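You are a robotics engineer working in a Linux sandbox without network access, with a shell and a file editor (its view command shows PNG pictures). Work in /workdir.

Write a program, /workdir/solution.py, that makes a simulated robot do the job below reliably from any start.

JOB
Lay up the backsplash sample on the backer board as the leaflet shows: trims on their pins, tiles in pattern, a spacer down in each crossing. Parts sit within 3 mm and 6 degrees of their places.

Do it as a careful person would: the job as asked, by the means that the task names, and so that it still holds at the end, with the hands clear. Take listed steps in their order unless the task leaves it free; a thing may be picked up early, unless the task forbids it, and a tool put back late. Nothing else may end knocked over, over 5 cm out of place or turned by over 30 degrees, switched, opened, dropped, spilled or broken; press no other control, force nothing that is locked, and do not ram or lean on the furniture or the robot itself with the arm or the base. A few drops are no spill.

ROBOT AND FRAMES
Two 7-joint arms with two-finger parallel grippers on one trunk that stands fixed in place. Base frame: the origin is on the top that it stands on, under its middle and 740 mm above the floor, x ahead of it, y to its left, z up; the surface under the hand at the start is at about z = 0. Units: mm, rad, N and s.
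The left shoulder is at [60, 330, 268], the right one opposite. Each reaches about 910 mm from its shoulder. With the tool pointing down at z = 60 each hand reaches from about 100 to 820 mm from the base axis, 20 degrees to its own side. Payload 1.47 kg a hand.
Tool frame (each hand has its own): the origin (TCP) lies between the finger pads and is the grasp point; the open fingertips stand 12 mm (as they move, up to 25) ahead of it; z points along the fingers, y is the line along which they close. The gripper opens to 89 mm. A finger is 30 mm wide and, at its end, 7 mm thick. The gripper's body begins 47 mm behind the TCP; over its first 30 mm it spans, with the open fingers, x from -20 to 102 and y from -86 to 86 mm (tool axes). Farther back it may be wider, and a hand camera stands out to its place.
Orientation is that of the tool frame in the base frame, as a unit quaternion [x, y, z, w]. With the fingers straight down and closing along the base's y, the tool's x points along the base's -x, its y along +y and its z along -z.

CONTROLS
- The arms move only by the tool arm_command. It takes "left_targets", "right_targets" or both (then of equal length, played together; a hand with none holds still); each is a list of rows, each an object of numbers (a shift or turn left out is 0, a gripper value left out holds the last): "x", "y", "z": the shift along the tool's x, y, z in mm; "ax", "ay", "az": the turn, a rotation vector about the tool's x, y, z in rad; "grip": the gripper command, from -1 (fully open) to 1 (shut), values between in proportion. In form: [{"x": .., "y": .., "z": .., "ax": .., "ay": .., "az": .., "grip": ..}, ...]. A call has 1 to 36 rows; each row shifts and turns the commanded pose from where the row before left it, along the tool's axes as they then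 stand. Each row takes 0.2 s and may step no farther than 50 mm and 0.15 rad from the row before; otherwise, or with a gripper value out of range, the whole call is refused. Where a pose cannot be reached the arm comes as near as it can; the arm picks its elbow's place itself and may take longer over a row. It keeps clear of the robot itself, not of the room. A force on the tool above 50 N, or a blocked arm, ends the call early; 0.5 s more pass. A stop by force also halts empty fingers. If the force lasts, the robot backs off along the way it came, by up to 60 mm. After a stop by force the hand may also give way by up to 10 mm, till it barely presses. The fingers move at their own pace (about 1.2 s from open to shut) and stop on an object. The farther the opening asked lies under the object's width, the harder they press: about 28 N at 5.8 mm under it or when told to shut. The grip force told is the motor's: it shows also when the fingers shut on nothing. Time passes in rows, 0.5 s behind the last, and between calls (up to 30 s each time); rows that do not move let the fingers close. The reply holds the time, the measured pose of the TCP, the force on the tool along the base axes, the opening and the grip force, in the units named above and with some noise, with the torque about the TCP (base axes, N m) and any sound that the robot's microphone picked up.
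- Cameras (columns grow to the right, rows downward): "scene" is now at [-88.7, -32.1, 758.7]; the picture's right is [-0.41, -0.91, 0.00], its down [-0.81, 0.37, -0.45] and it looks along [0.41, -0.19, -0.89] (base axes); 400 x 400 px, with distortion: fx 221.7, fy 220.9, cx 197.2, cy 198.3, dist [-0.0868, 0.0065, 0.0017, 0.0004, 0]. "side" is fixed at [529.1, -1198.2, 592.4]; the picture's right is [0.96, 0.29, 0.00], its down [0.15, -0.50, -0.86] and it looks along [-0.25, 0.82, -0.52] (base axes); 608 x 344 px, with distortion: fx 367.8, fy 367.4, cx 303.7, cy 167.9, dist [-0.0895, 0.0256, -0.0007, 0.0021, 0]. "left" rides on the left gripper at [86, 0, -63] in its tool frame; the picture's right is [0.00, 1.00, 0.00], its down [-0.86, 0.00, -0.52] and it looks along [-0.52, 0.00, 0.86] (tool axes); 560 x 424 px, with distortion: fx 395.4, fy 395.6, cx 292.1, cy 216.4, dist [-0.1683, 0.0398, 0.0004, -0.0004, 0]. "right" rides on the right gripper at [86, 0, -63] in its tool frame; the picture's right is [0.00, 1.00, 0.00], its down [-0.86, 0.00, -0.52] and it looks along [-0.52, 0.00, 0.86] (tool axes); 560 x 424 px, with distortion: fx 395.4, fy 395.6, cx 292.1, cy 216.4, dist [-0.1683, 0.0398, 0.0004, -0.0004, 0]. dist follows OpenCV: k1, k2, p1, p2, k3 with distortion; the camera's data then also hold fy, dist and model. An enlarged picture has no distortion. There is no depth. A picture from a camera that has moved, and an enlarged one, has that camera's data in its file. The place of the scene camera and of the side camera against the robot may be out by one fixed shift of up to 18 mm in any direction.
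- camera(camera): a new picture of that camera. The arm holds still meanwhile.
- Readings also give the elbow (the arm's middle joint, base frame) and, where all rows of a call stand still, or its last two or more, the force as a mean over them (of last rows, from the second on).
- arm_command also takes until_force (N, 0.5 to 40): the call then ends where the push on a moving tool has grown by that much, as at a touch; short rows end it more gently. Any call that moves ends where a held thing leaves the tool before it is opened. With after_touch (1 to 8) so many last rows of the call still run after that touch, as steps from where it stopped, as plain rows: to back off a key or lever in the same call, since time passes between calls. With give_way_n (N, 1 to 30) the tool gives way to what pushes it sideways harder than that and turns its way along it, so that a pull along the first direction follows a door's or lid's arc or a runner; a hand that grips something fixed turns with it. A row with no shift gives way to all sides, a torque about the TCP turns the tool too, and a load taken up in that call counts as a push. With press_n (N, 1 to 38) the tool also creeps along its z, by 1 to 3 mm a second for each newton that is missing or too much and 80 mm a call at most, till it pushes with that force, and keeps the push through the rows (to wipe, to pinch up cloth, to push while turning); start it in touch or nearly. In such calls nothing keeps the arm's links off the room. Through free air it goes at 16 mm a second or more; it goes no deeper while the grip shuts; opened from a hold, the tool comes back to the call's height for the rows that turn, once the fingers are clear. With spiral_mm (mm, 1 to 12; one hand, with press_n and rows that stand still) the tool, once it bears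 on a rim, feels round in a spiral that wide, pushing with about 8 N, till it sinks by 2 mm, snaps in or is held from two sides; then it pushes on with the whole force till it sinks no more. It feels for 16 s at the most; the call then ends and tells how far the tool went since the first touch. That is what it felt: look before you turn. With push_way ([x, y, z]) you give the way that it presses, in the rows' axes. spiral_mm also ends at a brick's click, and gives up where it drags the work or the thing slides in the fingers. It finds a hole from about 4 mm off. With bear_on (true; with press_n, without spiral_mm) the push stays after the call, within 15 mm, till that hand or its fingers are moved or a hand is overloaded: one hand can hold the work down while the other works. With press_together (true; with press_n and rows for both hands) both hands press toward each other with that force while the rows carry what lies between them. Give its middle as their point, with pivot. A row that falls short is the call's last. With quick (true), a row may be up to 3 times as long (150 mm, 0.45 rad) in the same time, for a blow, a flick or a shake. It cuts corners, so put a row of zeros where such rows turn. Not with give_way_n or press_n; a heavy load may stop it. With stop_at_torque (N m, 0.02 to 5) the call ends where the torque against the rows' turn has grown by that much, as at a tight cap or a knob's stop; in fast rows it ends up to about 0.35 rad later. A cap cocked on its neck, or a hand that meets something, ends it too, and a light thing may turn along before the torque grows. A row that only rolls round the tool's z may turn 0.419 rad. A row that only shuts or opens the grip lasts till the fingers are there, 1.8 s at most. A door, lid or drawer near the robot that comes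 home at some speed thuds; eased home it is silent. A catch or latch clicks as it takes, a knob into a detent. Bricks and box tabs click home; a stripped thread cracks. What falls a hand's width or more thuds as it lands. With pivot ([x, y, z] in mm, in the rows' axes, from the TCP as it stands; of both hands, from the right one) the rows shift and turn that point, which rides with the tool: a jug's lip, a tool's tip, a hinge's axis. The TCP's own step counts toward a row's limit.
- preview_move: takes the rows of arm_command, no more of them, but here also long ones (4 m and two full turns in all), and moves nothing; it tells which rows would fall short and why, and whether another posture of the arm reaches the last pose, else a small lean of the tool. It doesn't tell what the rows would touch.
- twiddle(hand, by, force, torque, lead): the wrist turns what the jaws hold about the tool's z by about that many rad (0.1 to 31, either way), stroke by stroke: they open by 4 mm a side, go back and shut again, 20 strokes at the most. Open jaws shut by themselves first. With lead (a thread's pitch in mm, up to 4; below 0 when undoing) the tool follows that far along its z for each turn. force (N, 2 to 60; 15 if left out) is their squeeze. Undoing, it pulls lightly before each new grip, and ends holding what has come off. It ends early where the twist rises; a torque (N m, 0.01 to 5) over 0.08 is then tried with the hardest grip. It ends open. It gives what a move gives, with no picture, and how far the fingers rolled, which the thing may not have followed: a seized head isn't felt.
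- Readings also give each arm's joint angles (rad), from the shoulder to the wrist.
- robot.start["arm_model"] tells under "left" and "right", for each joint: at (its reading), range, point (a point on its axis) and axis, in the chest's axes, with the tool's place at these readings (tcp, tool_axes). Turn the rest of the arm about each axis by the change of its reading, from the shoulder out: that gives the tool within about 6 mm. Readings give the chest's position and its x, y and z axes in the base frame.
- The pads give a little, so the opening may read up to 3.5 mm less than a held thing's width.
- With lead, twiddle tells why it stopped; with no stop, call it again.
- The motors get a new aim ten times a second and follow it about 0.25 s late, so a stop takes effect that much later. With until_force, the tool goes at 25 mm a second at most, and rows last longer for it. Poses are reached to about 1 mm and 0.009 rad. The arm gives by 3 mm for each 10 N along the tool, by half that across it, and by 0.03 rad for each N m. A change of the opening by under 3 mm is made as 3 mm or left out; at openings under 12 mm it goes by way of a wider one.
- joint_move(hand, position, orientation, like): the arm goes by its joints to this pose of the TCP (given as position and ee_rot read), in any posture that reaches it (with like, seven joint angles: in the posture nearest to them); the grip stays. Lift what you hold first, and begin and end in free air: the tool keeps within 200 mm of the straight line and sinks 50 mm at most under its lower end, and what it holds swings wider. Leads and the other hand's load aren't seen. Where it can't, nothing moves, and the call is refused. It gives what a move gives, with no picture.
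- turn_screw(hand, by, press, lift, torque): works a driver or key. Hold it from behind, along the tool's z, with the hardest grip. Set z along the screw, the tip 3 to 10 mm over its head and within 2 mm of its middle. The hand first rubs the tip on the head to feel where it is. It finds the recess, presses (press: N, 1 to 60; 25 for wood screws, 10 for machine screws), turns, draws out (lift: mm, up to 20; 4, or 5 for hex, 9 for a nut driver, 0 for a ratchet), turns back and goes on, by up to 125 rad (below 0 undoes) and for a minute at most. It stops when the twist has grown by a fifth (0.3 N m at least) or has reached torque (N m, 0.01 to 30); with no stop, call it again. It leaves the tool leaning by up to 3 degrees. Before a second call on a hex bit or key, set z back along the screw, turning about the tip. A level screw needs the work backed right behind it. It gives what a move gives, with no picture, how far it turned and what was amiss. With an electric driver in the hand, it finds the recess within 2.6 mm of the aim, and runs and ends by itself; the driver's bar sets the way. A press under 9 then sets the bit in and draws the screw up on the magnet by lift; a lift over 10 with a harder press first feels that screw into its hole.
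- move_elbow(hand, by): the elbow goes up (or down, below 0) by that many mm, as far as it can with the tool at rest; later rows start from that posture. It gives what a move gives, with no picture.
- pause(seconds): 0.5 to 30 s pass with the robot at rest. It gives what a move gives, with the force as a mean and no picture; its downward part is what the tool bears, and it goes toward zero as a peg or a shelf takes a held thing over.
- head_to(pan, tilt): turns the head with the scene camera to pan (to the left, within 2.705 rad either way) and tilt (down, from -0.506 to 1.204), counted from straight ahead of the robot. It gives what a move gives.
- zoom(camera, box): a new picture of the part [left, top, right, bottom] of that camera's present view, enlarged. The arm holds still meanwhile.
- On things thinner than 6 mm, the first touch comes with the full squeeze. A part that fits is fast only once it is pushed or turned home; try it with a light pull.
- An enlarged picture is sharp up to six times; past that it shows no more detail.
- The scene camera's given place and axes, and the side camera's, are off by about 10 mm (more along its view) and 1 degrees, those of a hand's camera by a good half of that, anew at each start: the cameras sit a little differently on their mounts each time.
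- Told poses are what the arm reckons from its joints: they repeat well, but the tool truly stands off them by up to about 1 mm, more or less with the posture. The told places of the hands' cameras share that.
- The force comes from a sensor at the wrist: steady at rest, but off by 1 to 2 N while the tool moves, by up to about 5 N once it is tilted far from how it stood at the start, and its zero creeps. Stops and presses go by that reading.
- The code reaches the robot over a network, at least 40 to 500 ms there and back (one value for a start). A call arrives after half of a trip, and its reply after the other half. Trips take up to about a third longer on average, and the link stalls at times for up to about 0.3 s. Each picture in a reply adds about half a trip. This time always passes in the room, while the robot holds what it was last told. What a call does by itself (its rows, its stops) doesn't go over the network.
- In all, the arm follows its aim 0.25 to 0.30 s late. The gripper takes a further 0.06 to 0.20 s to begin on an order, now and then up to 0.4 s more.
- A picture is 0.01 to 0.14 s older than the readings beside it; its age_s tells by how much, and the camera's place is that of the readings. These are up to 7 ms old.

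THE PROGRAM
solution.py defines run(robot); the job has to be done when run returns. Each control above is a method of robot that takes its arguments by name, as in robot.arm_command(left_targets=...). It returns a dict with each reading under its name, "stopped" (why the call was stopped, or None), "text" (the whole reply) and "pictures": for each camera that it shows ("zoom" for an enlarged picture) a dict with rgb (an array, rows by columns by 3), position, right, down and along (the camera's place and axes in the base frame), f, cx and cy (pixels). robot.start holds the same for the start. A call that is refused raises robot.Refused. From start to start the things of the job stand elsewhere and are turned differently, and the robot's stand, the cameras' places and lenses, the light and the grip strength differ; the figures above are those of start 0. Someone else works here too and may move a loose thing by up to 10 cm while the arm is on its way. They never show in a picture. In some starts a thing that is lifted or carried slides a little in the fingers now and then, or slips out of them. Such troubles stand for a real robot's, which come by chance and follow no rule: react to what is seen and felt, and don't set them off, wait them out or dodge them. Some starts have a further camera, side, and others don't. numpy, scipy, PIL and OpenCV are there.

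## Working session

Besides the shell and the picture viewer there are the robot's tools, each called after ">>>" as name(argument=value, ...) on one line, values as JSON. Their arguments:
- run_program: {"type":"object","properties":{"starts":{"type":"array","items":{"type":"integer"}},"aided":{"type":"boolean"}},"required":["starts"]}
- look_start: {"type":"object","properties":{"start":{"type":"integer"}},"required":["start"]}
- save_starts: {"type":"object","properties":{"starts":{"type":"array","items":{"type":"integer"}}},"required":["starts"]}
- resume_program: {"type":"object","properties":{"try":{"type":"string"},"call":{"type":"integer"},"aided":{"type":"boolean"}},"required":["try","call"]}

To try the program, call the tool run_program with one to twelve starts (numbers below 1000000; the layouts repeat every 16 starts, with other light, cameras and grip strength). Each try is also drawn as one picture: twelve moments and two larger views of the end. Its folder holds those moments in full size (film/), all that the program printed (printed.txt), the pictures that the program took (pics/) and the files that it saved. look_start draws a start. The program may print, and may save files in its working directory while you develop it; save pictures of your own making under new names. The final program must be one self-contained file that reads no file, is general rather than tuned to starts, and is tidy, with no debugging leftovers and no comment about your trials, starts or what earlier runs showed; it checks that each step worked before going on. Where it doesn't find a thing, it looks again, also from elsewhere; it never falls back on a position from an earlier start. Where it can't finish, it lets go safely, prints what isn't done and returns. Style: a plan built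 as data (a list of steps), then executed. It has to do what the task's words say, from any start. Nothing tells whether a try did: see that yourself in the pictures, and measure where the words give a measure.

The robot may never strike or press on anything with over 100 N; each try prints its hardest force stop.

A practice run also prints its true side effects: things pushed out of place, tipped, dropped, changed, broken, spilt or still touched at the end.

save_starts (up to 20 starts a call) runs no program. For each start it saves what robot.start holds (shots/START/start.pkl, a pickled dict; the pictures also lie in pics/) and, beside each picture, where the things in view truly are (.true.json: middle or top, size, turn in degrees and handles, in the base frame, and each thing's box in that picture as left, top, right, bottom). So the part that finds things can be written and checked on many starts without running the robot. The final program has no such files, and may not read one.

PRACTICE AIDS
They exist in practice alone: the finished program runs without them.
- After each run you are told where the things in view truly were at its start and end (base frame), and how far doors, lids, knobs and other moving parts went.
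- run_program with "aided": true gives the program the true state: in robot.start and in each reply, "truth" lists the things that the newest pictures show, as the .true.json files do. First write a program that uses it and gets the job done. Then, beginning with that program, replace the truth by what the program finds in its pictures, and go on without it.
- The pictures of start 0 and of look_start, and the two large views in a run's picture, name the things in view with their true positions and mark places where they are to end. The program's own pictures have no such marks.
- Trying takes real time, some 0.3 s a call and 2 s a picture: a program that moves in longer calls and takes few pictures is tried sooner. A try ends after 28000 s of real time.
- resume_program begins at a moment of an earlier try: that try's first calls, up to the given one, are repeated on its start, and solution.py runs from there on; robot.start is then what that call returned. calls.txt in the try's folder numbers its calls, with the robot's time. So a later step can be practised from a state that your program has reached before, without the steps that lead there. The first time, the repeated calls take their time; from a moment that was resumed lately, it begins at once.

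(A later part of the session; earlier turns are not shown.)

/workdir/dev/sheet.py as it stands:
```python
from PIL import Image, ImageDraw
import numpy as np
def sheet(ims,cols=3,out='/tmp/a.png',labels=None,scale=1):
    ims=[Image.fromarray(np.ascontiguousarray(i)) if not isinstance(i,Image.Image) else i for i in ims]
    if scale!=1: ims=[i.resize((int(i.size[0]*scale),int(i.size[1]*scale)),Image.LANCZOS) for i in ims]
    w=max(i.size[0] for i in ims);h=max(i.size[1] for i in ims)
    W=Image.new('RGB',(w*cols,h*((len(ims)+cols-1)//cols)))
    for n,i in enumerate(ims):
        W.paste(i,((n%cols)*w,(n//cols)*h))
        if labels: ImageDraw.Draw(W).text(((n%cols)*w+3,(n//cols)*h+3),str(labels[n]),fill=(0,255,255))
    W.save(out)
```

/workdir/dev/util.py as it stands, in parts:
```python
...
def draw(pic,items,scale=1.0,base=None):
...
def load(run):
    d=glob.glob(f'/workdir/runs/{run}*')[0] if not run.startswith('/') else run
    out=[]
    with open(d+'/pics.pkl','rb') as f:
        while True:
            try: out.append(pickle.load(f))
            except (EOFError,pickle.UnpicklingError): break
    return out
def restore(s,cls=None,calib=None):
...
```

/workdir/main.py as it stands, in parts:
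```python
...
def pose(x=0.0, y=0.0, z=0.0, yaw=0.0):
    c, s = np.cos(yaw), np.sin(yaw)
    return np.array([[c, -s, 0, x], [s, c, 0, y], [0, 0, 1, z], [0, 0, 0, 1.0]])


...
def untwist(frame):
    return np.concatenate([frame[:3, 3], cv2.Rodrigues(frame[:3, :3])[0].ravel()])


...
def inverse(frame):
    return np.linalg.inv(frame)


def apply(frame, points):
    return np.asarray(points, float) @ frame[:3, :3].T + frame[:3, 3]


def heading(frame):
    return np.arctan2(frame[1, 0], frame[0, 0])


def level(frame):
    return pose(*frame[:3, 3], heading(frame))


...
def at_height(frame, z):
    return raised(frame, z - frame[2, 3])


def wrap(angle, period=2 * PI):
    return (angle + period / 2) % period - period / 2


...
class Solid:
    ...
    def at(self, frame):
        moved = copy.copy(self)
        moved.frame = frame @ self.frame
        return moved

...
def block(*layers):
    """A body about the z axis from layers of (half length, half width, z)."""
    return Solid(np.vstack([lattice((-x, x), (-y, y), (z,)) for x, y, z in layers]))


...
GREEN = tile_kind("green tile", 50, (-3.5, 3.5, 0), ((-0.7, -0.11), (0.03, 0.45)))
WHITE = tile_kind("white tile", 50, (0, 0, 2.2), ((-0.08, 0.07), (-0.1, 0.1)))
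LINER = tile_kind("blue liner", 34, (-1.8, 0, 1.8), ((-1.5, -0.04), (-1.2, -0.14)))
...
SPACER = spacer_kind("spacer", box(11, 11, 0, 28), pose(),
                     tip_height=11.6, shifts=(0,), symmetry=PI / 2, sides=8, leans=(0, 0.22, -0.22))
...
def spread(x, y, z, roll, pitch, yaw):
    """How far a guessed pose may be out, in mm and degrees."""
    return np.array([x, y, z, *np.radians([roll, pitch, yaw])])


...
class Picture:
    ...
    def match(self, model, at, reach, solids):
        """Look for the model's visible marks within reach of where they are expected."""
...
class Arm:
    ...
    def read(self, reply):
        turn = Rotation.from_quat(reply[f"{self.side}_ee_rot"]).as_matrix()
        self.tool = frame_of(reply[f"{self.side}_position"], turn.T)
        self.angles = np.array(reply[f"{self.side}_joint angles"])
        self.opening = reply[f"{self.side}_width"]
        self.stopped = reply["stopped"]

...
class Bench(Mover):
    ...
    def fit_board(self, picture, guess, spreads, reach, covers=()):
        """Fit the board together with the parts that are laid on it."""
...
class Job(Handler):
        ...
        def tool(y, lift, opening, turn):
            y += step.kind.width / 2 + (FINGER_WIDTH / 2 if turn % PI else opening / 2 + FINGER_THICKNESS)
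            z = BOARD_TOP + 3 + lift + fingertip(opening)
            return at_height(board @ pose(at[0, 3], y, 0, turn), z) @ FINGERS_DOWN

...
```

View /tmp/v.png

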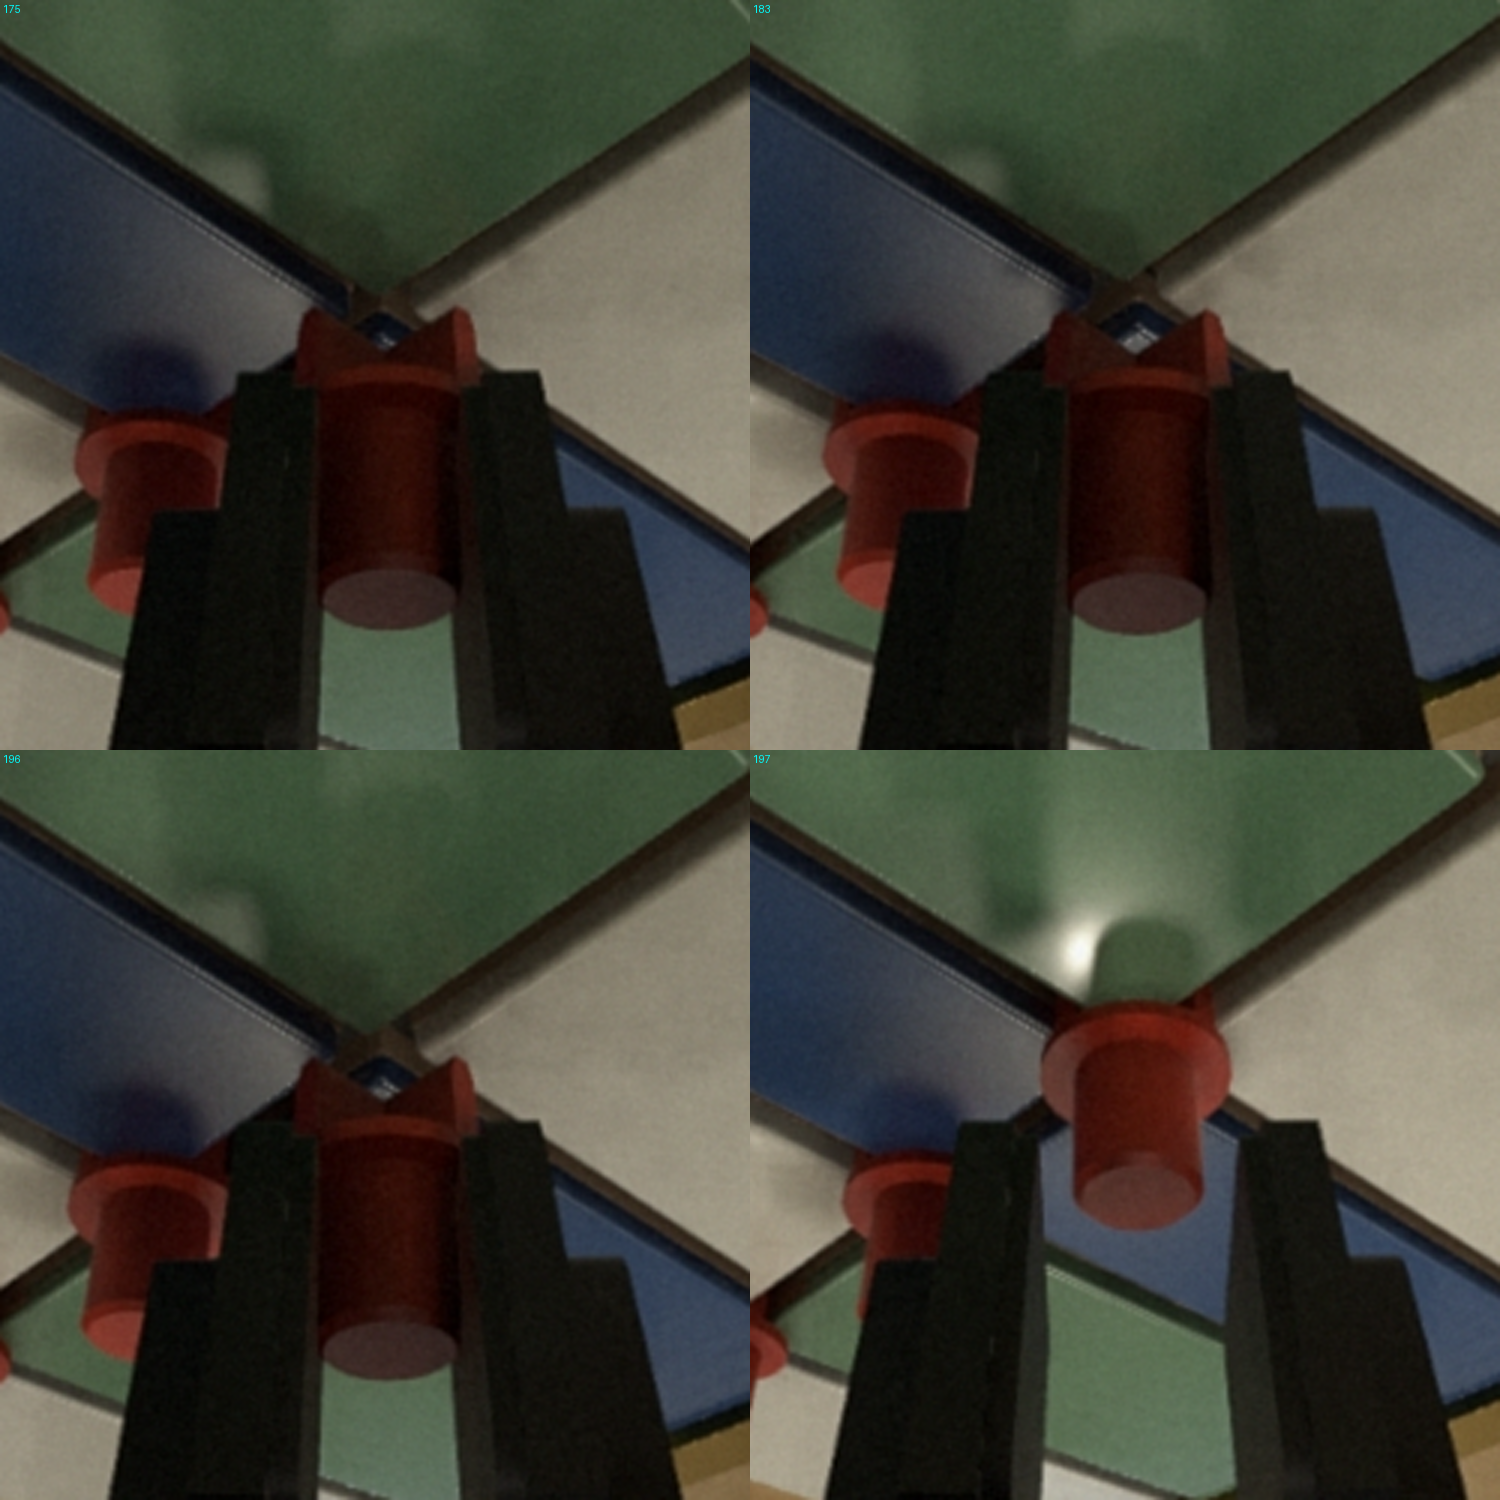

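```bash
cd /workdir && W=200 dev/L 030_start306 1075 1216 | grep -a "fit_board\|line_up" | cut -c1-140 | head -50; grep -a "calibrate" runs/030_start306/log.txt | cut -c1-200; grep -a "=====" runs/030_start306/log.txt | cut -c1-140
```

```text
[1081.2 c749] fit_board #175 hits 274/319 pin78 d [-1.98 2.75 0.86 0.36 0.4 0.25]
[1081.2 c749] line_up goal (358.4,-263.8,50.8 y43.8 tilt-0.0,12.4) from (359.3,-261.0,65.7 y44.2 tilt-0.0,12.4)
[1085.5 c753] fit_board #176 hits 274/315 pin83 d [-1.84 2.55 0.62 0.39 0.41 0.29]
[1085.5 c753] line_up goal (357.6,-264.4,49.7 y42.9 tilt-0.1,12.4) from (358.6,-264.0,65.3 y43.7 tilt-0.1,12.4)
[1089.7 c757] fit_board #177 hits 270/308 pin81 d [-1.99 3. 0.72 0.38 0.4 0.26]
[1089.7 c757] line_up goal (357.0,-265.0,49.6 y42.8 tilt-0.2,12.4) from (357.3,-264.9,64.5 y42.9 tilt-0.2,12.4)
[1093.9 c761] fit_board #178 hits 269/308 pin78 d [-1.59 2.6 0.84 0.36 0.41 0.26]
[1093.9 c761] line_up goal (358.1,-263.7,50.7 y43.4 tilt-0.2,12.4) from (356.8,-265.3,64.8 y42.9 tilt-0.2,12.4)
[1099.2 c766] fit_board #179 hits 281/316 pin83 d [-1.87 2.67 0.68 0.34 0.4 0.27]
[1099.2 c766] line_up goal (358.1,-263.9,51.0 y43.4 tilt-0.2,12.4) from (357.0,-263.7,66.4 y43.4 tilt-0.2,12.4)
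[1104.4 c771] fit_board #180 hits 276/315 pin81 d [-1.92 2.9 0.71 0.38 0.41 0.23]
[1104.4 c771] line_up goal (358.6,-263.9,50.9 y43.4 tilt-0.2,12.4) from (358.1,-264.2,65.8 y43.4 tilt-0.2,12.4)
[1108.7 c775] fit_board #181 hits 274/317 pin82 d [-2.15 3.02 0.8 0.39 0.41 0.25]
[1108.7 c775] line_up goal (358.4,-263.8,50.9 y43.0 tilt-0.2,12.4) from (358.6,-264.1,65.8 y43.4 tilt-0.2,12.4)
[1113.0 c779] fit_board #182 hits 272/316 pin81 d [-1.74 2.88 0.82 0.37 0.44 0.31]
[1113.0 c779] line_up goal (358.4,-263.9,50.8 y42.5 tilt-0.2,12.4) from (358.7,-263.9,65.9 y42.9 tilt-0.2,12.4)
[1118.0 c784] fit_board #183 hits 277/314 pin77 d [-1.82 2.71 0.55 0.37 0.42 0.3 ]
[1118.0 c784] line_up goal (357.6,-264.1,49.8 y41.1 tilt-0.1,12.4) from (357.8,-263.3,65.5 y42.4 tilt-0.1,12.4)
[1122.2 c788] fit_board #184 hits 267/303 pin75 d [ 0.23 0.79 -0.09 0.02 0.14 0.16]
[1122.2 c788] line_up goal (357.1,-261.6,49.9 y40.7 tilt-0.2,12.5) from (357.2,-263.7,64.6 y41.2 tilt-0.2,12.5)
[1152.5 c801] fit_board #185 hits 450/597 pin177 d [-1.6 0.82 -1.3 0.27 0.44 0.04]
[1155.0 c803] fit_board #186 hits 563/659 pin153 d [-1.23 0.38 -1.1 0.21 0.31 0.03]
[1157.5 c805] fit_board #187 hits 485/638 pin189 d [-0.05 -0.47 -1.25 0.26 0.11 -0.07]
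[1186.5 c819] fit_board #190 hits 275/322 pin79 d [-2.07 3.04 0.9 0.39 0.46 0.28]
[1187.9 c821] fit_board #191 hits 282/318 pin84 d [-1.93 2.74 0.77 0.39 0.41 0.29]
[1187.9 c821] line_up goal (358.5,-263.8,51.4 y42.7 tilt-0.2,12.4) from (359.4,-263.6,66.3 y43.7 tilt-0.2,12.4)
[1193.2 c826] fit_board #192 hits 274/319 pin84 d [-2.1 3.19 0.87 0.42 0.43 0.28]
[1193.2 c826] line_up goal (358.7,-263.7,51.3 y43.3 tilt-0.1,12.5) from (359.1,-263.7,66.2 y42.9 tilt-0.1,12.5)
[1197.5 c830] fit_board #193 hits 282/318 pin83 d [-1.96 3.18 0.79 0.37 0.43 0.26]
[1197.5 c830] line_up goal (358.8,-263.4,51.4 y42.7 tilt-0.2,12.5) from (358.6,-263.7,66.1 y43.6 tilt-0.2,12.5)
[1201.7 c834] fit_board #194 hits 290/313 pin86 d [0.32 0.75 0.04 0.02 0.1 0.17]
[1203.2 c836] fit_board #195 hits 289/326 pin84 d [-2.17 3.31 0.78 0.41 0.45 0.27]
[1203.2 c836] line_up goal (359.0,-263.4,51.4 y42.8 tilt-0.2,12.6) from (359.1,-260.5,66.8 y42.9 tilt-0.2,12.6)
[1208.4 c841] fit_board #196 hits 273/317 pin83 d [-0.35 1.78 0.06 0.11 0.22 0.11]
[1208.4 c841] line_up goal (359.0,-261.6,51.7 y42.1 tilt-0.3,12.4) from (359.3,-262.6,66.6 y43.0 tilt-0.3,12.4)
[1215.2 c846] fit_board #197 hits 302/364 pin96 d [-0.2 1.77 -0.3 0.16 0.29 0.24]
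[  33.7 c17] calibrate right [ 1.02 -0.8   2.66 -0.58 -0.15 -0.13] board (307.7,-208.1,0.0 y-90.9) res [0.18] [cpu 0.00]
[  38.0 c19] calibrate right [ 2.42 -1.54  2.9  -0.67 -0.08 -0.14] board (306.7,-209.6,0.0 y-90.8) res [0.2, 0.11] [cpu 0.01]
[  40.3 c21] calibrate right [ 1.65 -2.23  3.11 -0.75  0.04 -0.2 ] board (306.5,-209.6,0.0 y-90.7) res [0.29, 0.21, 0.26] [cpu 0.01]
[  43.1 c23] calibrate right [ 2.31 -1.88  3.23 -0.72 -0.06 -0.03] board (306.6,-209.4,0.0 y-90.9) res [0.29, 0.2, 0.24, 0.1] [cpu 0.02]
[  46.3 c25] calibrate right [ 2.3  -2.    3.24 -0.73 -0.08 -0.03] board (306.5,-209.4,0.0 y-90.9) res [0.36, 0.23, 0.27, 0.09, 0.25] [cpu 0.03]
[  49.8 c27] calibrate right [ 2.4  -2.1   3.31 -0.75 -0.09 -0.02] board (306.6,-209.4,0.0 y-91.0) res [0.27, 0.25, 0.23, 0.11, 0.31, 0.28] [cpu 0.04]
[  67.5 c35] calibrate left [-0.21 -1.28  5.3   0.1   0.05  0.03] board (304.2,-207.8,0.0 y-90.9) res [0.14] [cpu 0.00]
[  73.4 c37] calibrate left [-1.25  0.97  5.88  0.13  0.02  0.05] board (305.9,-209.4,0.0 y-90.9) res [0.28, 0.34] [cpu 0.01]
[  76.5 c39] calibrate left [-0.62  0.2   5.83  0.03 -0.13  0.31] board (305.9,-209.5,0.0 y-91.2) res [0.22, 0.35, 0.22] [cpu 0.01]
[  79.7 c41] calibrate left [-0.64  0.08  5.96  0.01 -0.12  0.31] board (306.0,-209.5,0.0 y-91.2) res [0.23, 0.26, 0.18, 0.19] [cpu 0.02]
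[  82.8 c43] calibrate left [-0.79  0.22  5.92  0.02 -0.09  0.29] board (306.0,-209.6,0.0 y-91.2) res [0.29, 0.26, 0.28, 0.21, 0.19] [cpu 0.03]
[  87.8 c46] calibrate left [-1.13  0.01  6.07 -0.01 -0.04  0.2 ] board (306.0,-209.5,0.0 y-91.1) res [0.3, 0.2, 0.28, 0.2, 0.25, 0.3] [cpu 0.04]
[ 146.1 c76] lay ===== left trim: (-169.8,3.9,12.0 y89.9) misfit 0.94 [cpu 1.03]
[ 172.8 c96] lay ===== right trim: (169.5,3.9,12.0 y89.9) misfit 0.86 [cpu 0.34]
[ 214.1 c130] lay ===== left white tile of row 1: (-109.1,-70.2,12.0 y0.1) misfit 0.99 [cpu 0.52]
[ 261.8 c169] lay ===== right white tile of row 1: (108.6,-69.9,12.0 y0.0) misfit 0.39 [cpu 0.61]
[ 305.0 c202] lay ===== middle green tile of row 1: (-0.6,-69.9,12.0 y0.0) misfit 0.61 [cpu 0.54]
[ 369.1 c250] lay ===== left green tile of row 2: (-108.6,-15.0,12.0 y-0.2) misfit 0.76 [cpu 0.51]
[ 420.9 c289] lay ===== right green tile of row 2: (108.9,-15.2,12.0 y0.3) misfit 0.86 [cpu 0.57]
[ 462.0 c321] lay ===== middle white tile of row 2: (0.2,-16.4,12.0 y-0.1) misfit 0.67 [cpu 0.57]
[ 500.7 c352] lay ===== left blue liner of row 3: (-108.1,31.2,12.0 y0.0) misfit 0.70 [cpu 0.52]
[ 538.2 c382] lay ===== right blue liner of row 3: (108.4,31.1,12.0 y-0.3) misfit 0.67 [cpu 0.48]
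[ 611.2 c433] lay ===== middle blue liner of row 3: (-0.2,31.1,12.0 y0.3) misfit 0.62 [cpu 0.59]
[ 680.1 c487] lay ===== left white tile of row 4: (-108.8,76.5,12.0 y0.2) misfit 0.60 [cpu 0.57]
[ 776.5 c542] lay ===== right white tile of row 4: (108.0,77.4,12.0 y-0.0) misfit 0.68 [cpu 1.20]
[ 838.2 c585] lay ===== middle green tile of row 4: (0.8,76.5,12.0 y-0.3) misfit 0.83 [cpu 0.99]
[ 889.1 c618] lay ===== left spacer over row 1: (-53.8,-43.0,12.0 y0.4) misfit 0.16 [cpu 0.90]
[ 915.8 c639] lay ===== right spacer over row 1: (53.3,-43.4,12.0 y-0.2) misfit 0.55 [cpu 0.93]
[ 941.0 c658] lay ===== left spacer over row 2: (-54.1,11.8,12.0 y0.3) misfit 0.27 [cpu 0.89]
[ 966.8 c678] lay ===== right spacer over row 2: (54.7,12.4,12.0 y5.1) misfit 2.02 [cpu 0.70]
[ 996.5 c701] lay ===== left spacer over row 3: (-53.1,50.0,12.0 y0.0) misfit 0.62 [cpu 0.80]
[1215.2 c846] lay ===== right spacer over row 3: (54.9,50.1,12.0 y-0.3) misfit 0.63 [cpu 1.23]
```

```bash
cd /workdir && export OMP_NUM_THREADS=1 && cat > /tmp/a.py <<'E'
import sys; sys.path.insert(0,'/workdir/dev')
from util import *
S={s['n']:s for s in load('030_start306')}
ims=[];lab=[]
for n in (193,194):
    b,pic=restore(S[n])
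    fit=b.fit_board(pic,pic.arm.board,spread(1.2,1.2,0.8,0.25,0.25,0.4),3.5,[])
    print(n,fit.hits,fit.match.in_view,untwist(inverse(pic.tool)@fit.at@inverse(pic.arm.board)@pic.tool))
    im=draw(pic,[(fit,(255,0,255))],scale=2.6)
    ims.append(im); lab.append(str(n))
sheet(ims,cols=1,out='/tmp/v.png',labels=lab)
E
python3 /tmp/a.py
```

```text
193 291 353 [-1.98  3.2   0.79  0.01  0.01  0.  ]
194 305 347 [0.28 0.8  0.08 0.   0.   0.  ]
```

View /tmp/v.png

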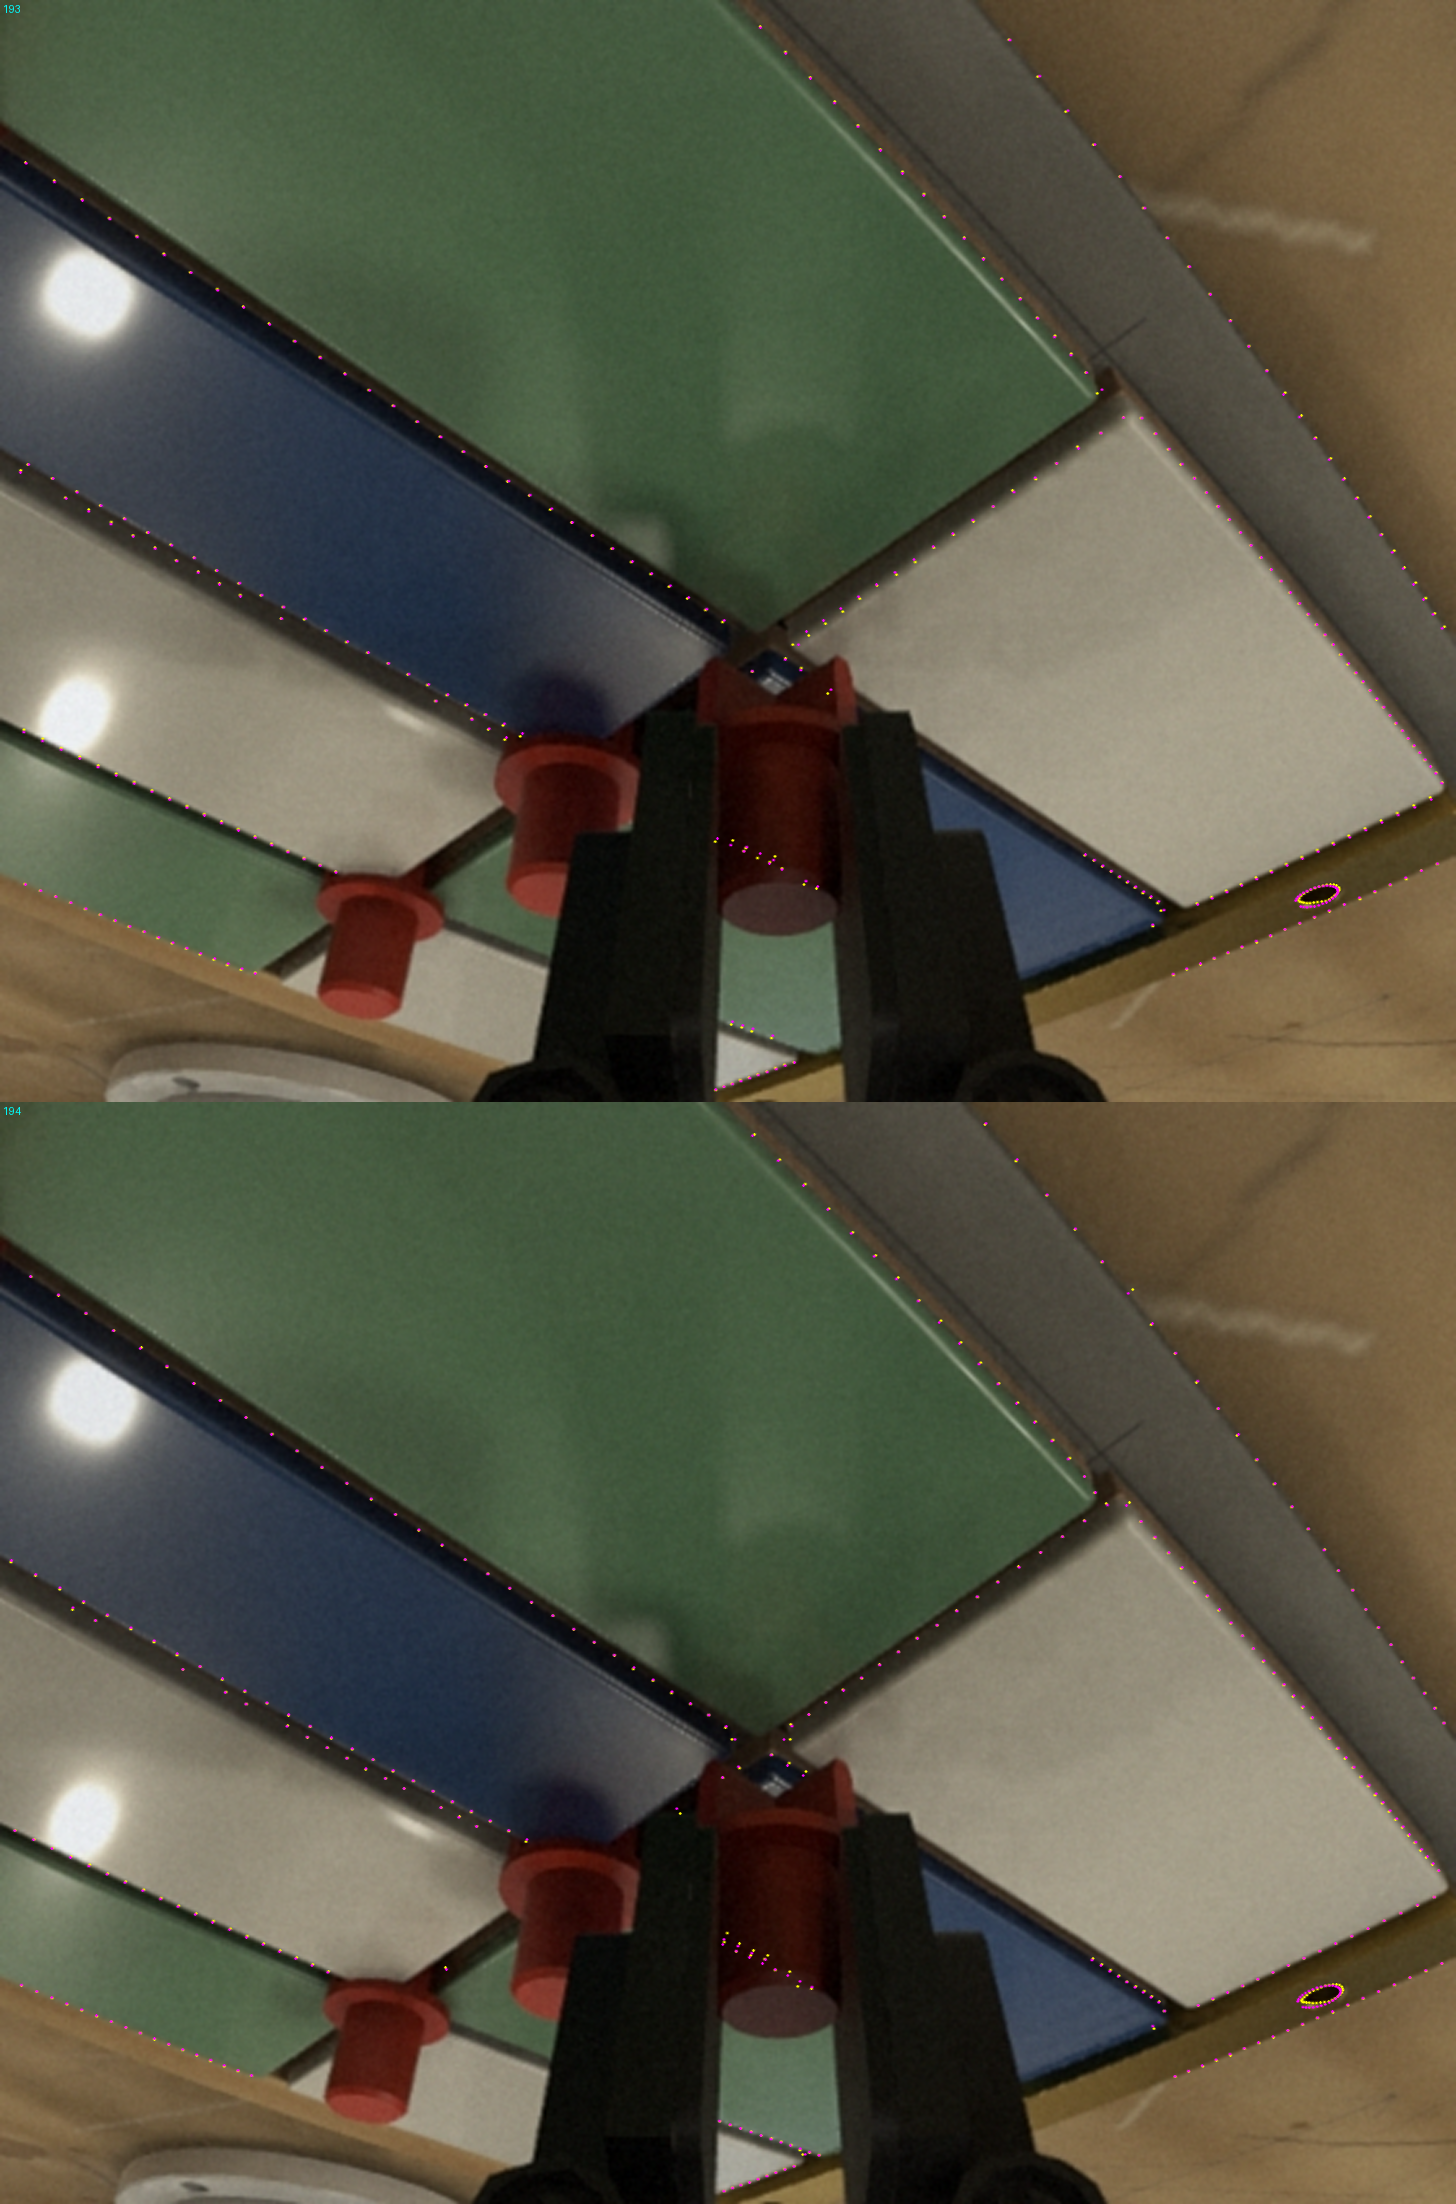

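```bash
cd /workdir && export OMP_NUM_THREADS=1 && cat > dev/reg_eval.py <<'E'
import sys,re; sys.path.insert(0,'/workdir/dev')
from util import *
# registration of the board in hover pictures with a spacer: old box bodies against bevelled ones
def bevel(k):
    h=k.width/2
    return block((52,h,0),(52,h,7.9),(50.9,h-1.1,9))
old={k:k.body for k in (GREEN,WHITE,LINER)}
for run in sys.argv[1:]:
    S={s['n']:s for s in load(run)}
    log=open(glob.glob(f'/workdir/runs/{run}*')[0]+'/log.txt',errors='ignore').read()
    ns=[int(m) for m in re.findall(r'in_hand #(\d+)',log)]
    for n in ns:
        if len(S[n]['laid'])<14: continue
        out=[]
        for mode in (0,1):
            for k in old: k.body=bevel(k) if mode else old[k]
            b,pic=restore(S[n])
            cover=SPACER.body.at(at_height(level(pic.tool@pose(z=30)),27))
            fit=b.fit_board(pic,pic.arm.board,spread(1.2,1.2,0.8,0.25,0.25,0.4),3.5,[cover])
            p=apply(inverse(pic.arm.board),at_height(pic.tool@pose(z=30),21)[:3,3])
            d=apply(inverse(pic.arm.board)@fit.at,p)-p
            out.append(f"{fit.hits:3d}/{fit.match.in_view:3d} {fit.support:.2f} d {d[0]:5.1f} {d[1]:5.1f} {d[2]:5.1f}")
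        print(run[-3:],n,pic.arm.side[0],f"yaw {np.degrees(wrap(heading(pic.tool)-heading(b.board))):5.0f}",' | '.join(out))
E
(python3 dev/reg_eval.py 030_start304 030_start305 030_start306 > /tmp/r1.txt & python3 dev/reg_eval.py 030_start307 030_start308 030_start310 030_start311 > /tmp/r2.txt; wait); cat /tmp/r1.txt /tmp/r2.txt
```

```text
304 128 r yaw  -180 222/253 0.88 d  -0.8   0.5   0.7 | 383/429 0.89 d  -0.3   0.5   0.4
304 132 r yaw  -180 203/244 0.83 d   0.1   0.9  -0.2 | 338/417 0.81 d  -0.1   0.8   0.6
304 136 r yaw    45 206/252 0.82 d   0.5  -0.4   0.2 | 398/448 0.89 d   0.5  -0.4   0.2
304 140 r yaw  -180 183/232 0.79 d  -0.8   0.7   0.7 | 353/425 0.83 d  -0.5   0.7   0.7
304 144 r yaw  -135 115/161 0.71 d   0.5   0.4  -0.2 | 251/338 0.74 d  -0.4   0.1   0.6
304 148 r yaw  -180 157/230 0.68 d   0.9   0.9   1.1 | 283/361 0.78 d  -0.8   0.9   1.0
304 149 r yaw  -179 174/245 0.71 d   1.0   0.8   1.0 | 301/379 0.79 d  -0.8   0.8   1.0
304 150 r yaw  -179 190/245 0.78 d  -1.0   0.9   1.1 | 307/378 0.81 d  -0.9   0.7   1.1
305 129 l yaw   135 202/235 0.86 d  -0.3   0.9  -0.0 | 327/351 0.93 d  -0.5   0.8   0.1
305 133 l yaw    90 212/233 0.91 d  -0.2   0.1  -0.3 | 309/339 0.91 d  -0.2   0.2  -0.1
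305 137 l yaw   -90 298/342 0.87 d   0.4   0.0   0.3 | 404/473 0.85 d   0.4   0.1   0.4
305 141 l yaw    90 276/290 0.95 d   0.1   0.2  -0.2 | 392/415 0.94 d   0.1   0.3  -0.0
305 145 r yaw  -180 141/165 0.85 d   0.4   0.3   0.0 | 240/282 0.85 d   0.3   0.3   0.3
305 149 r yaw  -180 130/158 0.82 d   2.0   0.3   1.0 | 219/286 0.77 d   0.7   0.4   0.3
305 150 r yaw  -179 135/161 0.84 d  -0.4   0.3   0.8 | 229/294 0.78 d   0.9   0.3   0.1
306 140 r yaw  -180 181/192 0.94 d  -0.3   0.1  -0.4 | 318/351 0.91 d   0.0   0.1  -0.2
306 144 r yaw     0 174/211 0.82 d  -0.3   0.2  -0.5 | 348/395 0.88 d  -0.2   0.2   0.1
306 145 r yaw    12 153/189 0.81 d  -0.1  -0.1   0.2 | 335/407 0.82 d  -0.5   0.1   0.1
306 149 r yaw   180 220/231 0.95 d  -0.5  -0.0   0.1 | 334/377 0.89 d  -0.2  -0.0   0.4
306 153 r yaw   180 209/237 0.88 d  -0.8  -0.0   0.2 | 345/386 0.89 d  -0.4   0.0   0.1
306 157 r yaw   180 178/185 0.96 d  -1.0  -0.3   0.2 | 274/318 0.86 d  -0.8  -0.3   0.3
306 158 r yaw  -177 172/193 0.89 d  -0.8  -0.2   0.4 | 287/325 0.88 d  -0.6  -0.2   0.5
306 175 l yaw   135 274/319 0.86 d   3.0   0.5  -0.5 | 346/383 0.90 d   0.3   0.6  -0.1
306 176 l yaw   135 274/315 0.87 d   2.8   0.4  -0.2 | 346/380 0.91 d   0.1   0.5   0.0
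306 177 l yaw   134 270/310 0.87 d   3.2   0.6  -0.3 | 347/381 0.91 d   0.5   0.7  -0.0
306 178 l yaw   134 272/310 0.88 d   2.6   0.6  -0.5 | 349/381 0.92 d   0.2   0.7  -0.3
306 179 l yaw   134 282/317 0.89 d   2.9   0.5  -0.3 | 366/390 0.94 d   0.2   0.6  -0.0
306 180 l yaw   134 278/315 0.88 d   3.2   0.6  -0.3 | 359/386 0.93 d   0.2   0.7   0.0
306 181 l yaw   134 274/317 0.86 d   3.3   0.5  -0.4 | 356/385 0.92 d   0.4   0.6  -0.1
306 182 l yaw   134 272/316 0.86 d   2.9   0.7  -0.5 | 349/387 0.90 d   0.1   0.8  -0.2
306 183 l yaw   133 277/314 0.88 d   2.8   0.5  -0.2 | 351/382 0.92 d   0.2   0.6   0.0
306 184 l yaw   132 270/305 0.89 d   0.3   0.8   0.0 | 340/378 0.90 d   0.6   0.8  -0.1
306 190 l yaw   135 273/320 0.85 d   3.2   0.7  -0.5 | 346/386 0.90 d   0.3   0.7  -0.2
306 191 l yaw   135 281/319 0.88 d   3.0   0.5  -0.4 | 356/385 0.92 d   0.2   0.5  -0.1
306 192 l yaw   134 281/317 0.89 d   0.3   0.7  -0.1 | 355/389 0.91 d   0.4   0.7  -0.1
306 193 l yaw   134 282/318 0.89 d   3.3   0.8  -0.4 | 356/388 0.92 d   0.4   0.9  -0.1
306 194 l yaw   134 291/314 0.93 d   0.3   0.8  -0.1 | 363/387 0.94 d   0.4   0.8  -0.2
306 195 l yaw   134 289/325 0.89 d   3.5   0.7  -0.3 | 359/387 0.93 d   0.4   0.8  -0.0
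306 196 l yaw   134 273/317 0.86 d   1.3   1.1   0.0 | 331/389 0.85 d   0.6   1.1   0.1
307 128 l yaw    90 246/257 0.96 d  -0.5   0.5  -0.2 | 346/365 0.95 d  -0.5   0.6   0.1
307 132 l yaw   -90 207/244 0.85 d   0.1   0.0   0.2 | 288/339 0.85 d   0.1   0.2   0.5
307 136 l yaw    90 265/281 0.94 d  -0.0   0.3   0.0 | 377/423 0.89 d   0.0   0.5   0.5
307 137 l yaw    97 268/287 0.93 d   0.3   0.4   0.1 | 395/453 0.87 d   0.2   0.5   0.5
307 138 l yaw    94 292/305 0.96 d  -0.1   0.8   0.2 | 395/438 0.90 d  -0.1   0.8   0.3
307 139 l yaw    94 294/303 0.97 d   0.2   0.8   0.4 | 390/435 0.90 d   0.2   0.8   0.5
307 140 l yaw    91 281/297 0.95 d   0.0   0.7   0.4 | 378/426 0.89 d   0.0   0.8   0.6
307 144 r yaw   180 194/217 0.89 d  -0.2  -0.1  -0.3 | 330/369 0.89 d   0.1  -0.1  -0.2
307 148 r yaw   180 175/184 0.95 d   0.3   0.0  -0.2 | 291/319 0.91 d   0.3  -0.1   0.0
307 149 r yaw  -180 174/184 0.95 d   0.1   0.1  -0.2 | 293/315 0.93 d   0.2   0.0  -0.0
307 150 r yaw  -179 175/182 0.96 d   0.1  -0.1   0.1 | 291/314 0.93 d   0.2  -0.1   0.3
307 151 r yaw  -179 177/183 0.97 d   0.1  -0.1   0.1 | 288/316 0.91 d   0.1  -0.1   0.3
307 152 r yaw  -179 169/184 0.92 d   0.1  -0.0  -0.1 | 287/316 0.91 d   0.1  -0.1   0.1
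307 153 r yaw  -179 175/181 0.97 d   0.2   0.1  -0.0 | 283/312 0.91 d   0.1   0.0   0.2
307 154 r yaw  -180 169/180 0.94 d   0.1  -0.0  -0.1 | 285/311 0.92 d   0.2  -0.1   0.1
307 155 r yaw  -180 171/181 0.94 d   0.4   0.0  -0.1 | 289/313 0.92 d   0.4  -0.0   0.1
307 156 r yaw  -179 171/182 0.94 d   0.2   0.2   0.1 | 289/314 0.92 d   0.2   0.2   0.2
307 157 r yaw  -179 160/184 0.87 d   0.0   0.4  -0.2 | 283/316 0.90 d   0.1   0.4  -0.1
307 164 r yaw   180 175/185 0.95 d   0.1   0.2  -0.1 | 295/318 0.93 d   0.1   0.1   0.1
307 165 r yaw  -179 159/182 0.87 d   0.2   0.2  -0.2 | 282/316 0.89 d   0.2   0.2  -0.1
307 166 r yaw  -179 157/183 0.86 d   0.1   0.3  -0.1 | 279/317 0.88 d   0.2   0.3  -0.0
307 167 r yaw  -179 174/184 0.95 d   0.1   0.3   0.0 | 282/319 0.88 d   0.2   0.2   0.2
307 168 r yaw  -179 174/183 0.95 d   0.1   0.1  -0.3 | 269/316 0.85 d  -0.0  -0.0  -0.1
307 169 r yaw  -179 174/185 0.94 d   0.0  -0.1   0.1 | 267/319 0.84 d   0.1  -0.2   0.3
307 170 r yaw  -179 171/183 0.93 d   0.1   0.1  -0.0 | 262/318 0.82 d   0.2  -0.1   0.2
307 171 r yaw  -179 167/185 0.90 d  -0.0   0.1  -0.2 | 262/320 0.82 d   0.1  -0.1   0.1
307 172 r yaw  -179 173/184 0.94 d  -0.1  -0.2  -0.1 | 265/317 0.84 d  -0.0  -0.2   0.0
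307 173 r yaw  -179 172/182 0.95 d  -0.0   0.1  -0.2 | 270/316 0.85 d   0.1   0.0  -0.1
307 180 r yaw   -90 223/265 0.84 d  -0.0   0.2  -0.4 | 328/393 0.83 d  -0.1   0.2  -0.3
307 184 r yaw  -180 145/182 0.80 d  -0.4  -0.2   0.0 | 224/312 0.72 d   0.2  -0.1   0.2
308 140 r yaw   135 179/210 0.85 d  -0.8   0.1  -0.4 | 303/393 0.77 d  -0.5   0.4  -0.0
308 144 r yaw  -135 183/229 0.80 d   0.8  -0.9   0.4 | 240/305 0.79 d   0.1  -0.4   0.1
308 145 r yaw  -135 181/230 0.79 d   1.7  -0.3  -0.6 | 244/312 0.78 d   0.2  -0.3  -0.0
308 146 r yaw  -135 175/226 0.77 d   1.7  -0.2  -0.5 | 242/303 0.80 d   0.2  -0.2   0.1
308 147 r yaw  -135 173/226 0.77 d   1.8  -0.2  -0.6 | 246/309 0.80 d   0.0  -0.3   0.1
308 148 r yaw  -135 145/226 0.64 d   0.3  -0.3  -0.4 | 239/302 0.79 d  -0.1  -0.2  -0.1
308 152 r yaw    90 273/328 0.83 d   0.0   0.5  -0.1 | 390/460 0.85 d  -0.1   0.6  -0.1
308 153 r yaw    90 270/329 0.82 d  -0.1   0.5   0.1 | 381/463 0.82 d  -0.1   0.5  -0.0
308 154 r yaw   105 232/295 0.79 d  -0.7   0.6   0.5 | 393/466 0.84 d  -0.4   0.4   0.2
308 158 r yaw  -180 180/214 0.84 d   2.2   0.3   0.1 | 293/372 0.79 d  -0.5   0.2  -0.0
308 159 r yaw   180 179/215 0.83 d  -0.5   0.4   0.1 | 280/372 0.75 d  -0.1   0.3   0.0
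308 160 r yaw   180 184/216 0.85 d   2.2   0.5  -0.1 | 301/373 0.81 d  -0.4   0.4  -0.2
308 161 r yaw   180 179/215 0.83 d  -0.6   0.4   0.1 | 295/377 0.78 d  -0.3   0.2  -0.0
308 162 r yaw   180 176/212 0.83 d  -0.5   0.2   0.1 | 289/372 0.78 d  -0.1   0.0  -0.0
308 166 r yaw    90 239/288 0.83 d   0.2   0.3  -0.9 | 294/380 0.77 d   0.3   0.4  -0.4
308 170 r yaw    90 204/272 0.75 d  -0.4  -0.3  -0.7 | 234/358 0.65 d  -0.5  -0.2  -0.2
310 133 r yaw  -180 180/210 0.86 d   1.2   0.8  -1.3 | 315/370 0.85 d   0.4   0.5   0.2
310 137 r yaw  -180 169/194 0.87 d   0.6  -0.1  -0.2 | 323/368 0.88 d   0.6  -0.1   0.1
310 141 r yaw   135 230/280 0.82 d   1.4  -0.5  -0.9 | 381/476 0.80 d   0.4   0.1   0.4
310 145 r yaw    90 281/307 0.92 d   0.2  -0.1   0.2 | 432/474 0.91 d   0.2  -0.0   0.2
310 146 r yaw    91 288/313 0.92 d   0.4  -0.2   0.2 | 444/483 0.92 d   0.4  -0.2   0.2
310 150 r yaw    90 275/298 0.92 d   0.9   0.3   0.0 | 381/420 0.91 d   0.9   0.4   0.2
310 151 r yaw   105 304/325 0.94 d   1.1   0.6   0.4 | 432/478 0.90 d   0.6   0.7   0.6
310 155 r yaw    90 231/274 0.84 d   0.5  -0.2  -0.3 | 324/405 0.80 d   1.0  -0.1   0.0
310 156 r yaw    92 229/297 0.77 d   0.9  -0.0  -0.2 | 323/401 0.81 d   0.9   0.0   0.1
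311 131 r yaw   180 208/236 0.88 d   0.2   0.5  -1.1 | 359/405 0.89 d   0.3   0.5  -0.4
311 135 r yaw  -135 277/299 0.93 d  -1.0  -0.1   0.6 | 362/403 0.90 d  -0.1   0.1   0.2
311 139 r yaw   135 236/270 0.87 d   1.1  -0.8  -1.5 | 442/508 0.87 d   0.2  -0.2  -0.1
311 140 r yaw   135 229/290 0.79 d  -0.7  -0.3   0.6 | 398/499 0.80 d   0.2  -0.3   0.2
311 141 r yaw   135 207/262 0.79 d  -0.7  -0.1   0.5 | 385/508 0.76 d   0.1  -0.1   0.1
311 145 r yaw   180 185/231 0.80 d  -0.1  -0.3  -0.1 | 315/430 0.73 d  -0.2  -0.2   0.2
311 149 r yaw    90 288/312 0.92 d   0.4  -0.0   0.1 | 406/453 0.90 d   0.5   0.1   0.6
311 153 r yaw   -45 132/143 0.92 d  -1.9   0.7  -0.9 | 238/305 0.78 d   0.3   0.3   0.0
311 154 r yaw   -46 131/142 0.92 d  -1.8   0.7  -1.0 | 239/309 0.77 d   0.3   0.4  -0.1
311 155 r yaw   -45 119/143 0.83 d  -0.5   0.3   0.2 | 251/309 0.81 d   0.4   0.3   0.1
```

```bash
cd /workdir && grep -a "=====\|SETBACK" runs/030_start307/log.txt | cut -c1-140; grep -a -n "in_hand #14[89]" runs/030_start307/log.txt | cut -c1-60
```

```text
[ 131.2 c74] lay ===== left trim: (-169.6,2.9,12.0 y90.0) misfit 0.24 [cpu 0.56]
[ 157.7 c95] lay ===== right trim: (168.9,3.2,12.0 y89.7) misfit 0.50 [cpu 0.44]
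[ 201.3 c139] lay ===== left white tile of row 1: (-108.6,-69.8,12.0 y0.1) misfit 0.46 [cpu 0.86]
[ 236.7 c171] lay ===== right white tile of row 1: (108.7,-70.2,12.0 y0.1) misfit 0.60 [cpu 0.62]
[ 270.7 c203] lay ===== middle green tile of row 1: (0.6,-70.4,12.0 y0.2) misfit 0.81 [cpu 0.48]
[ 307.6 c235] lay ===== left green tile of row 2: (-108.3,-15.4,12.0 y0.5) misfit 0.51 [cpu 0.61]
[ 358.6 c272] lay ===== right green tile of row 2: (108.9,-15.4,12.0 y-0.4) misfit 0.76 [cpu 0.75]
[ 396.7 c304] lay ===== middle white tile of row 2: (-0.5,-15.7,12.0 y0.2) misfit 0.46 [cpu 0.53]
[ 438.0 c337] lay ===== left blue liner of row 3: (-107.4,31.0,12.0 y0.1) misfit 0.91 [cpu 0.80]
[ 480.5 c377] lay ===== right blue liner of row 3: (108.0,31.5,12.0 y0.4) misfit 1.04 [cpu 0.63]
[ 516.6 c409] lay ===== middle blue liner of row 3: (-0.2,31.0,12.0 y0.0) misfit 0.55 [cpu 0.69]
[ 552.1 c440] lay ===== left white tile of row 4: (-108.9,77.2,12.0 y0.4) misfit 0.84 [cpu 0.45]
[ 590.1 c473] lay ===== right white tile of row 4: (108.4,76.4,12.0 y0.1) misfit 0.38 [cpu 0.65]
[ 694.6 c556] lay ===== middle green tile of row 4: (-0.3,74.5,12.0 y2.1) misfit 2.19 [cpu 1.64]
[ 734.5 c584] lay ===== left spacer over row 1: (-54.6,-44.2,12.0 y-0.1) misfit 0.95 [cpu 0.67]
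[ 761.7 c605] lay ===== right spacer over row 1: (54.5,-42.5,12.0 y-0.2) misfit 0.36 [cpu 0.84]
[ 793.7 c634] lay ===== left spacer over row 2: (-53.7,11.2,12.0 y0.3) misfit 0.23 [cpu 1.28]
[ 827.6 c659] lay ===== right spacer over row 2: (55.2,11.8,12.0 y-0.1) misfit 0.77 [cpu 0.91]
[ 881.6 c716] SETBACK the spacer does not go down
[ 957.5 c785] SETBACK the spacer does not go down
[1014.8 c819] lay ===== left spacer over row 3: (-53.5,49.8,12.0 y-0.2) misfit 0.35 [cpu 0.62]
[1036.4 c840] lay ===== right spacer over row 3: (55.2,50.4,12.0 y0.1) misfit 0.93 [cpu 0.56]
1146:[ 845.4 c674] in_hand #148 hold (0.6,-0.2,36.9 y-0.4) 4
1154:[ 848.8 c678] in_hand #149 hold (0.4,0.0,36.9 y-0.0) 46
```

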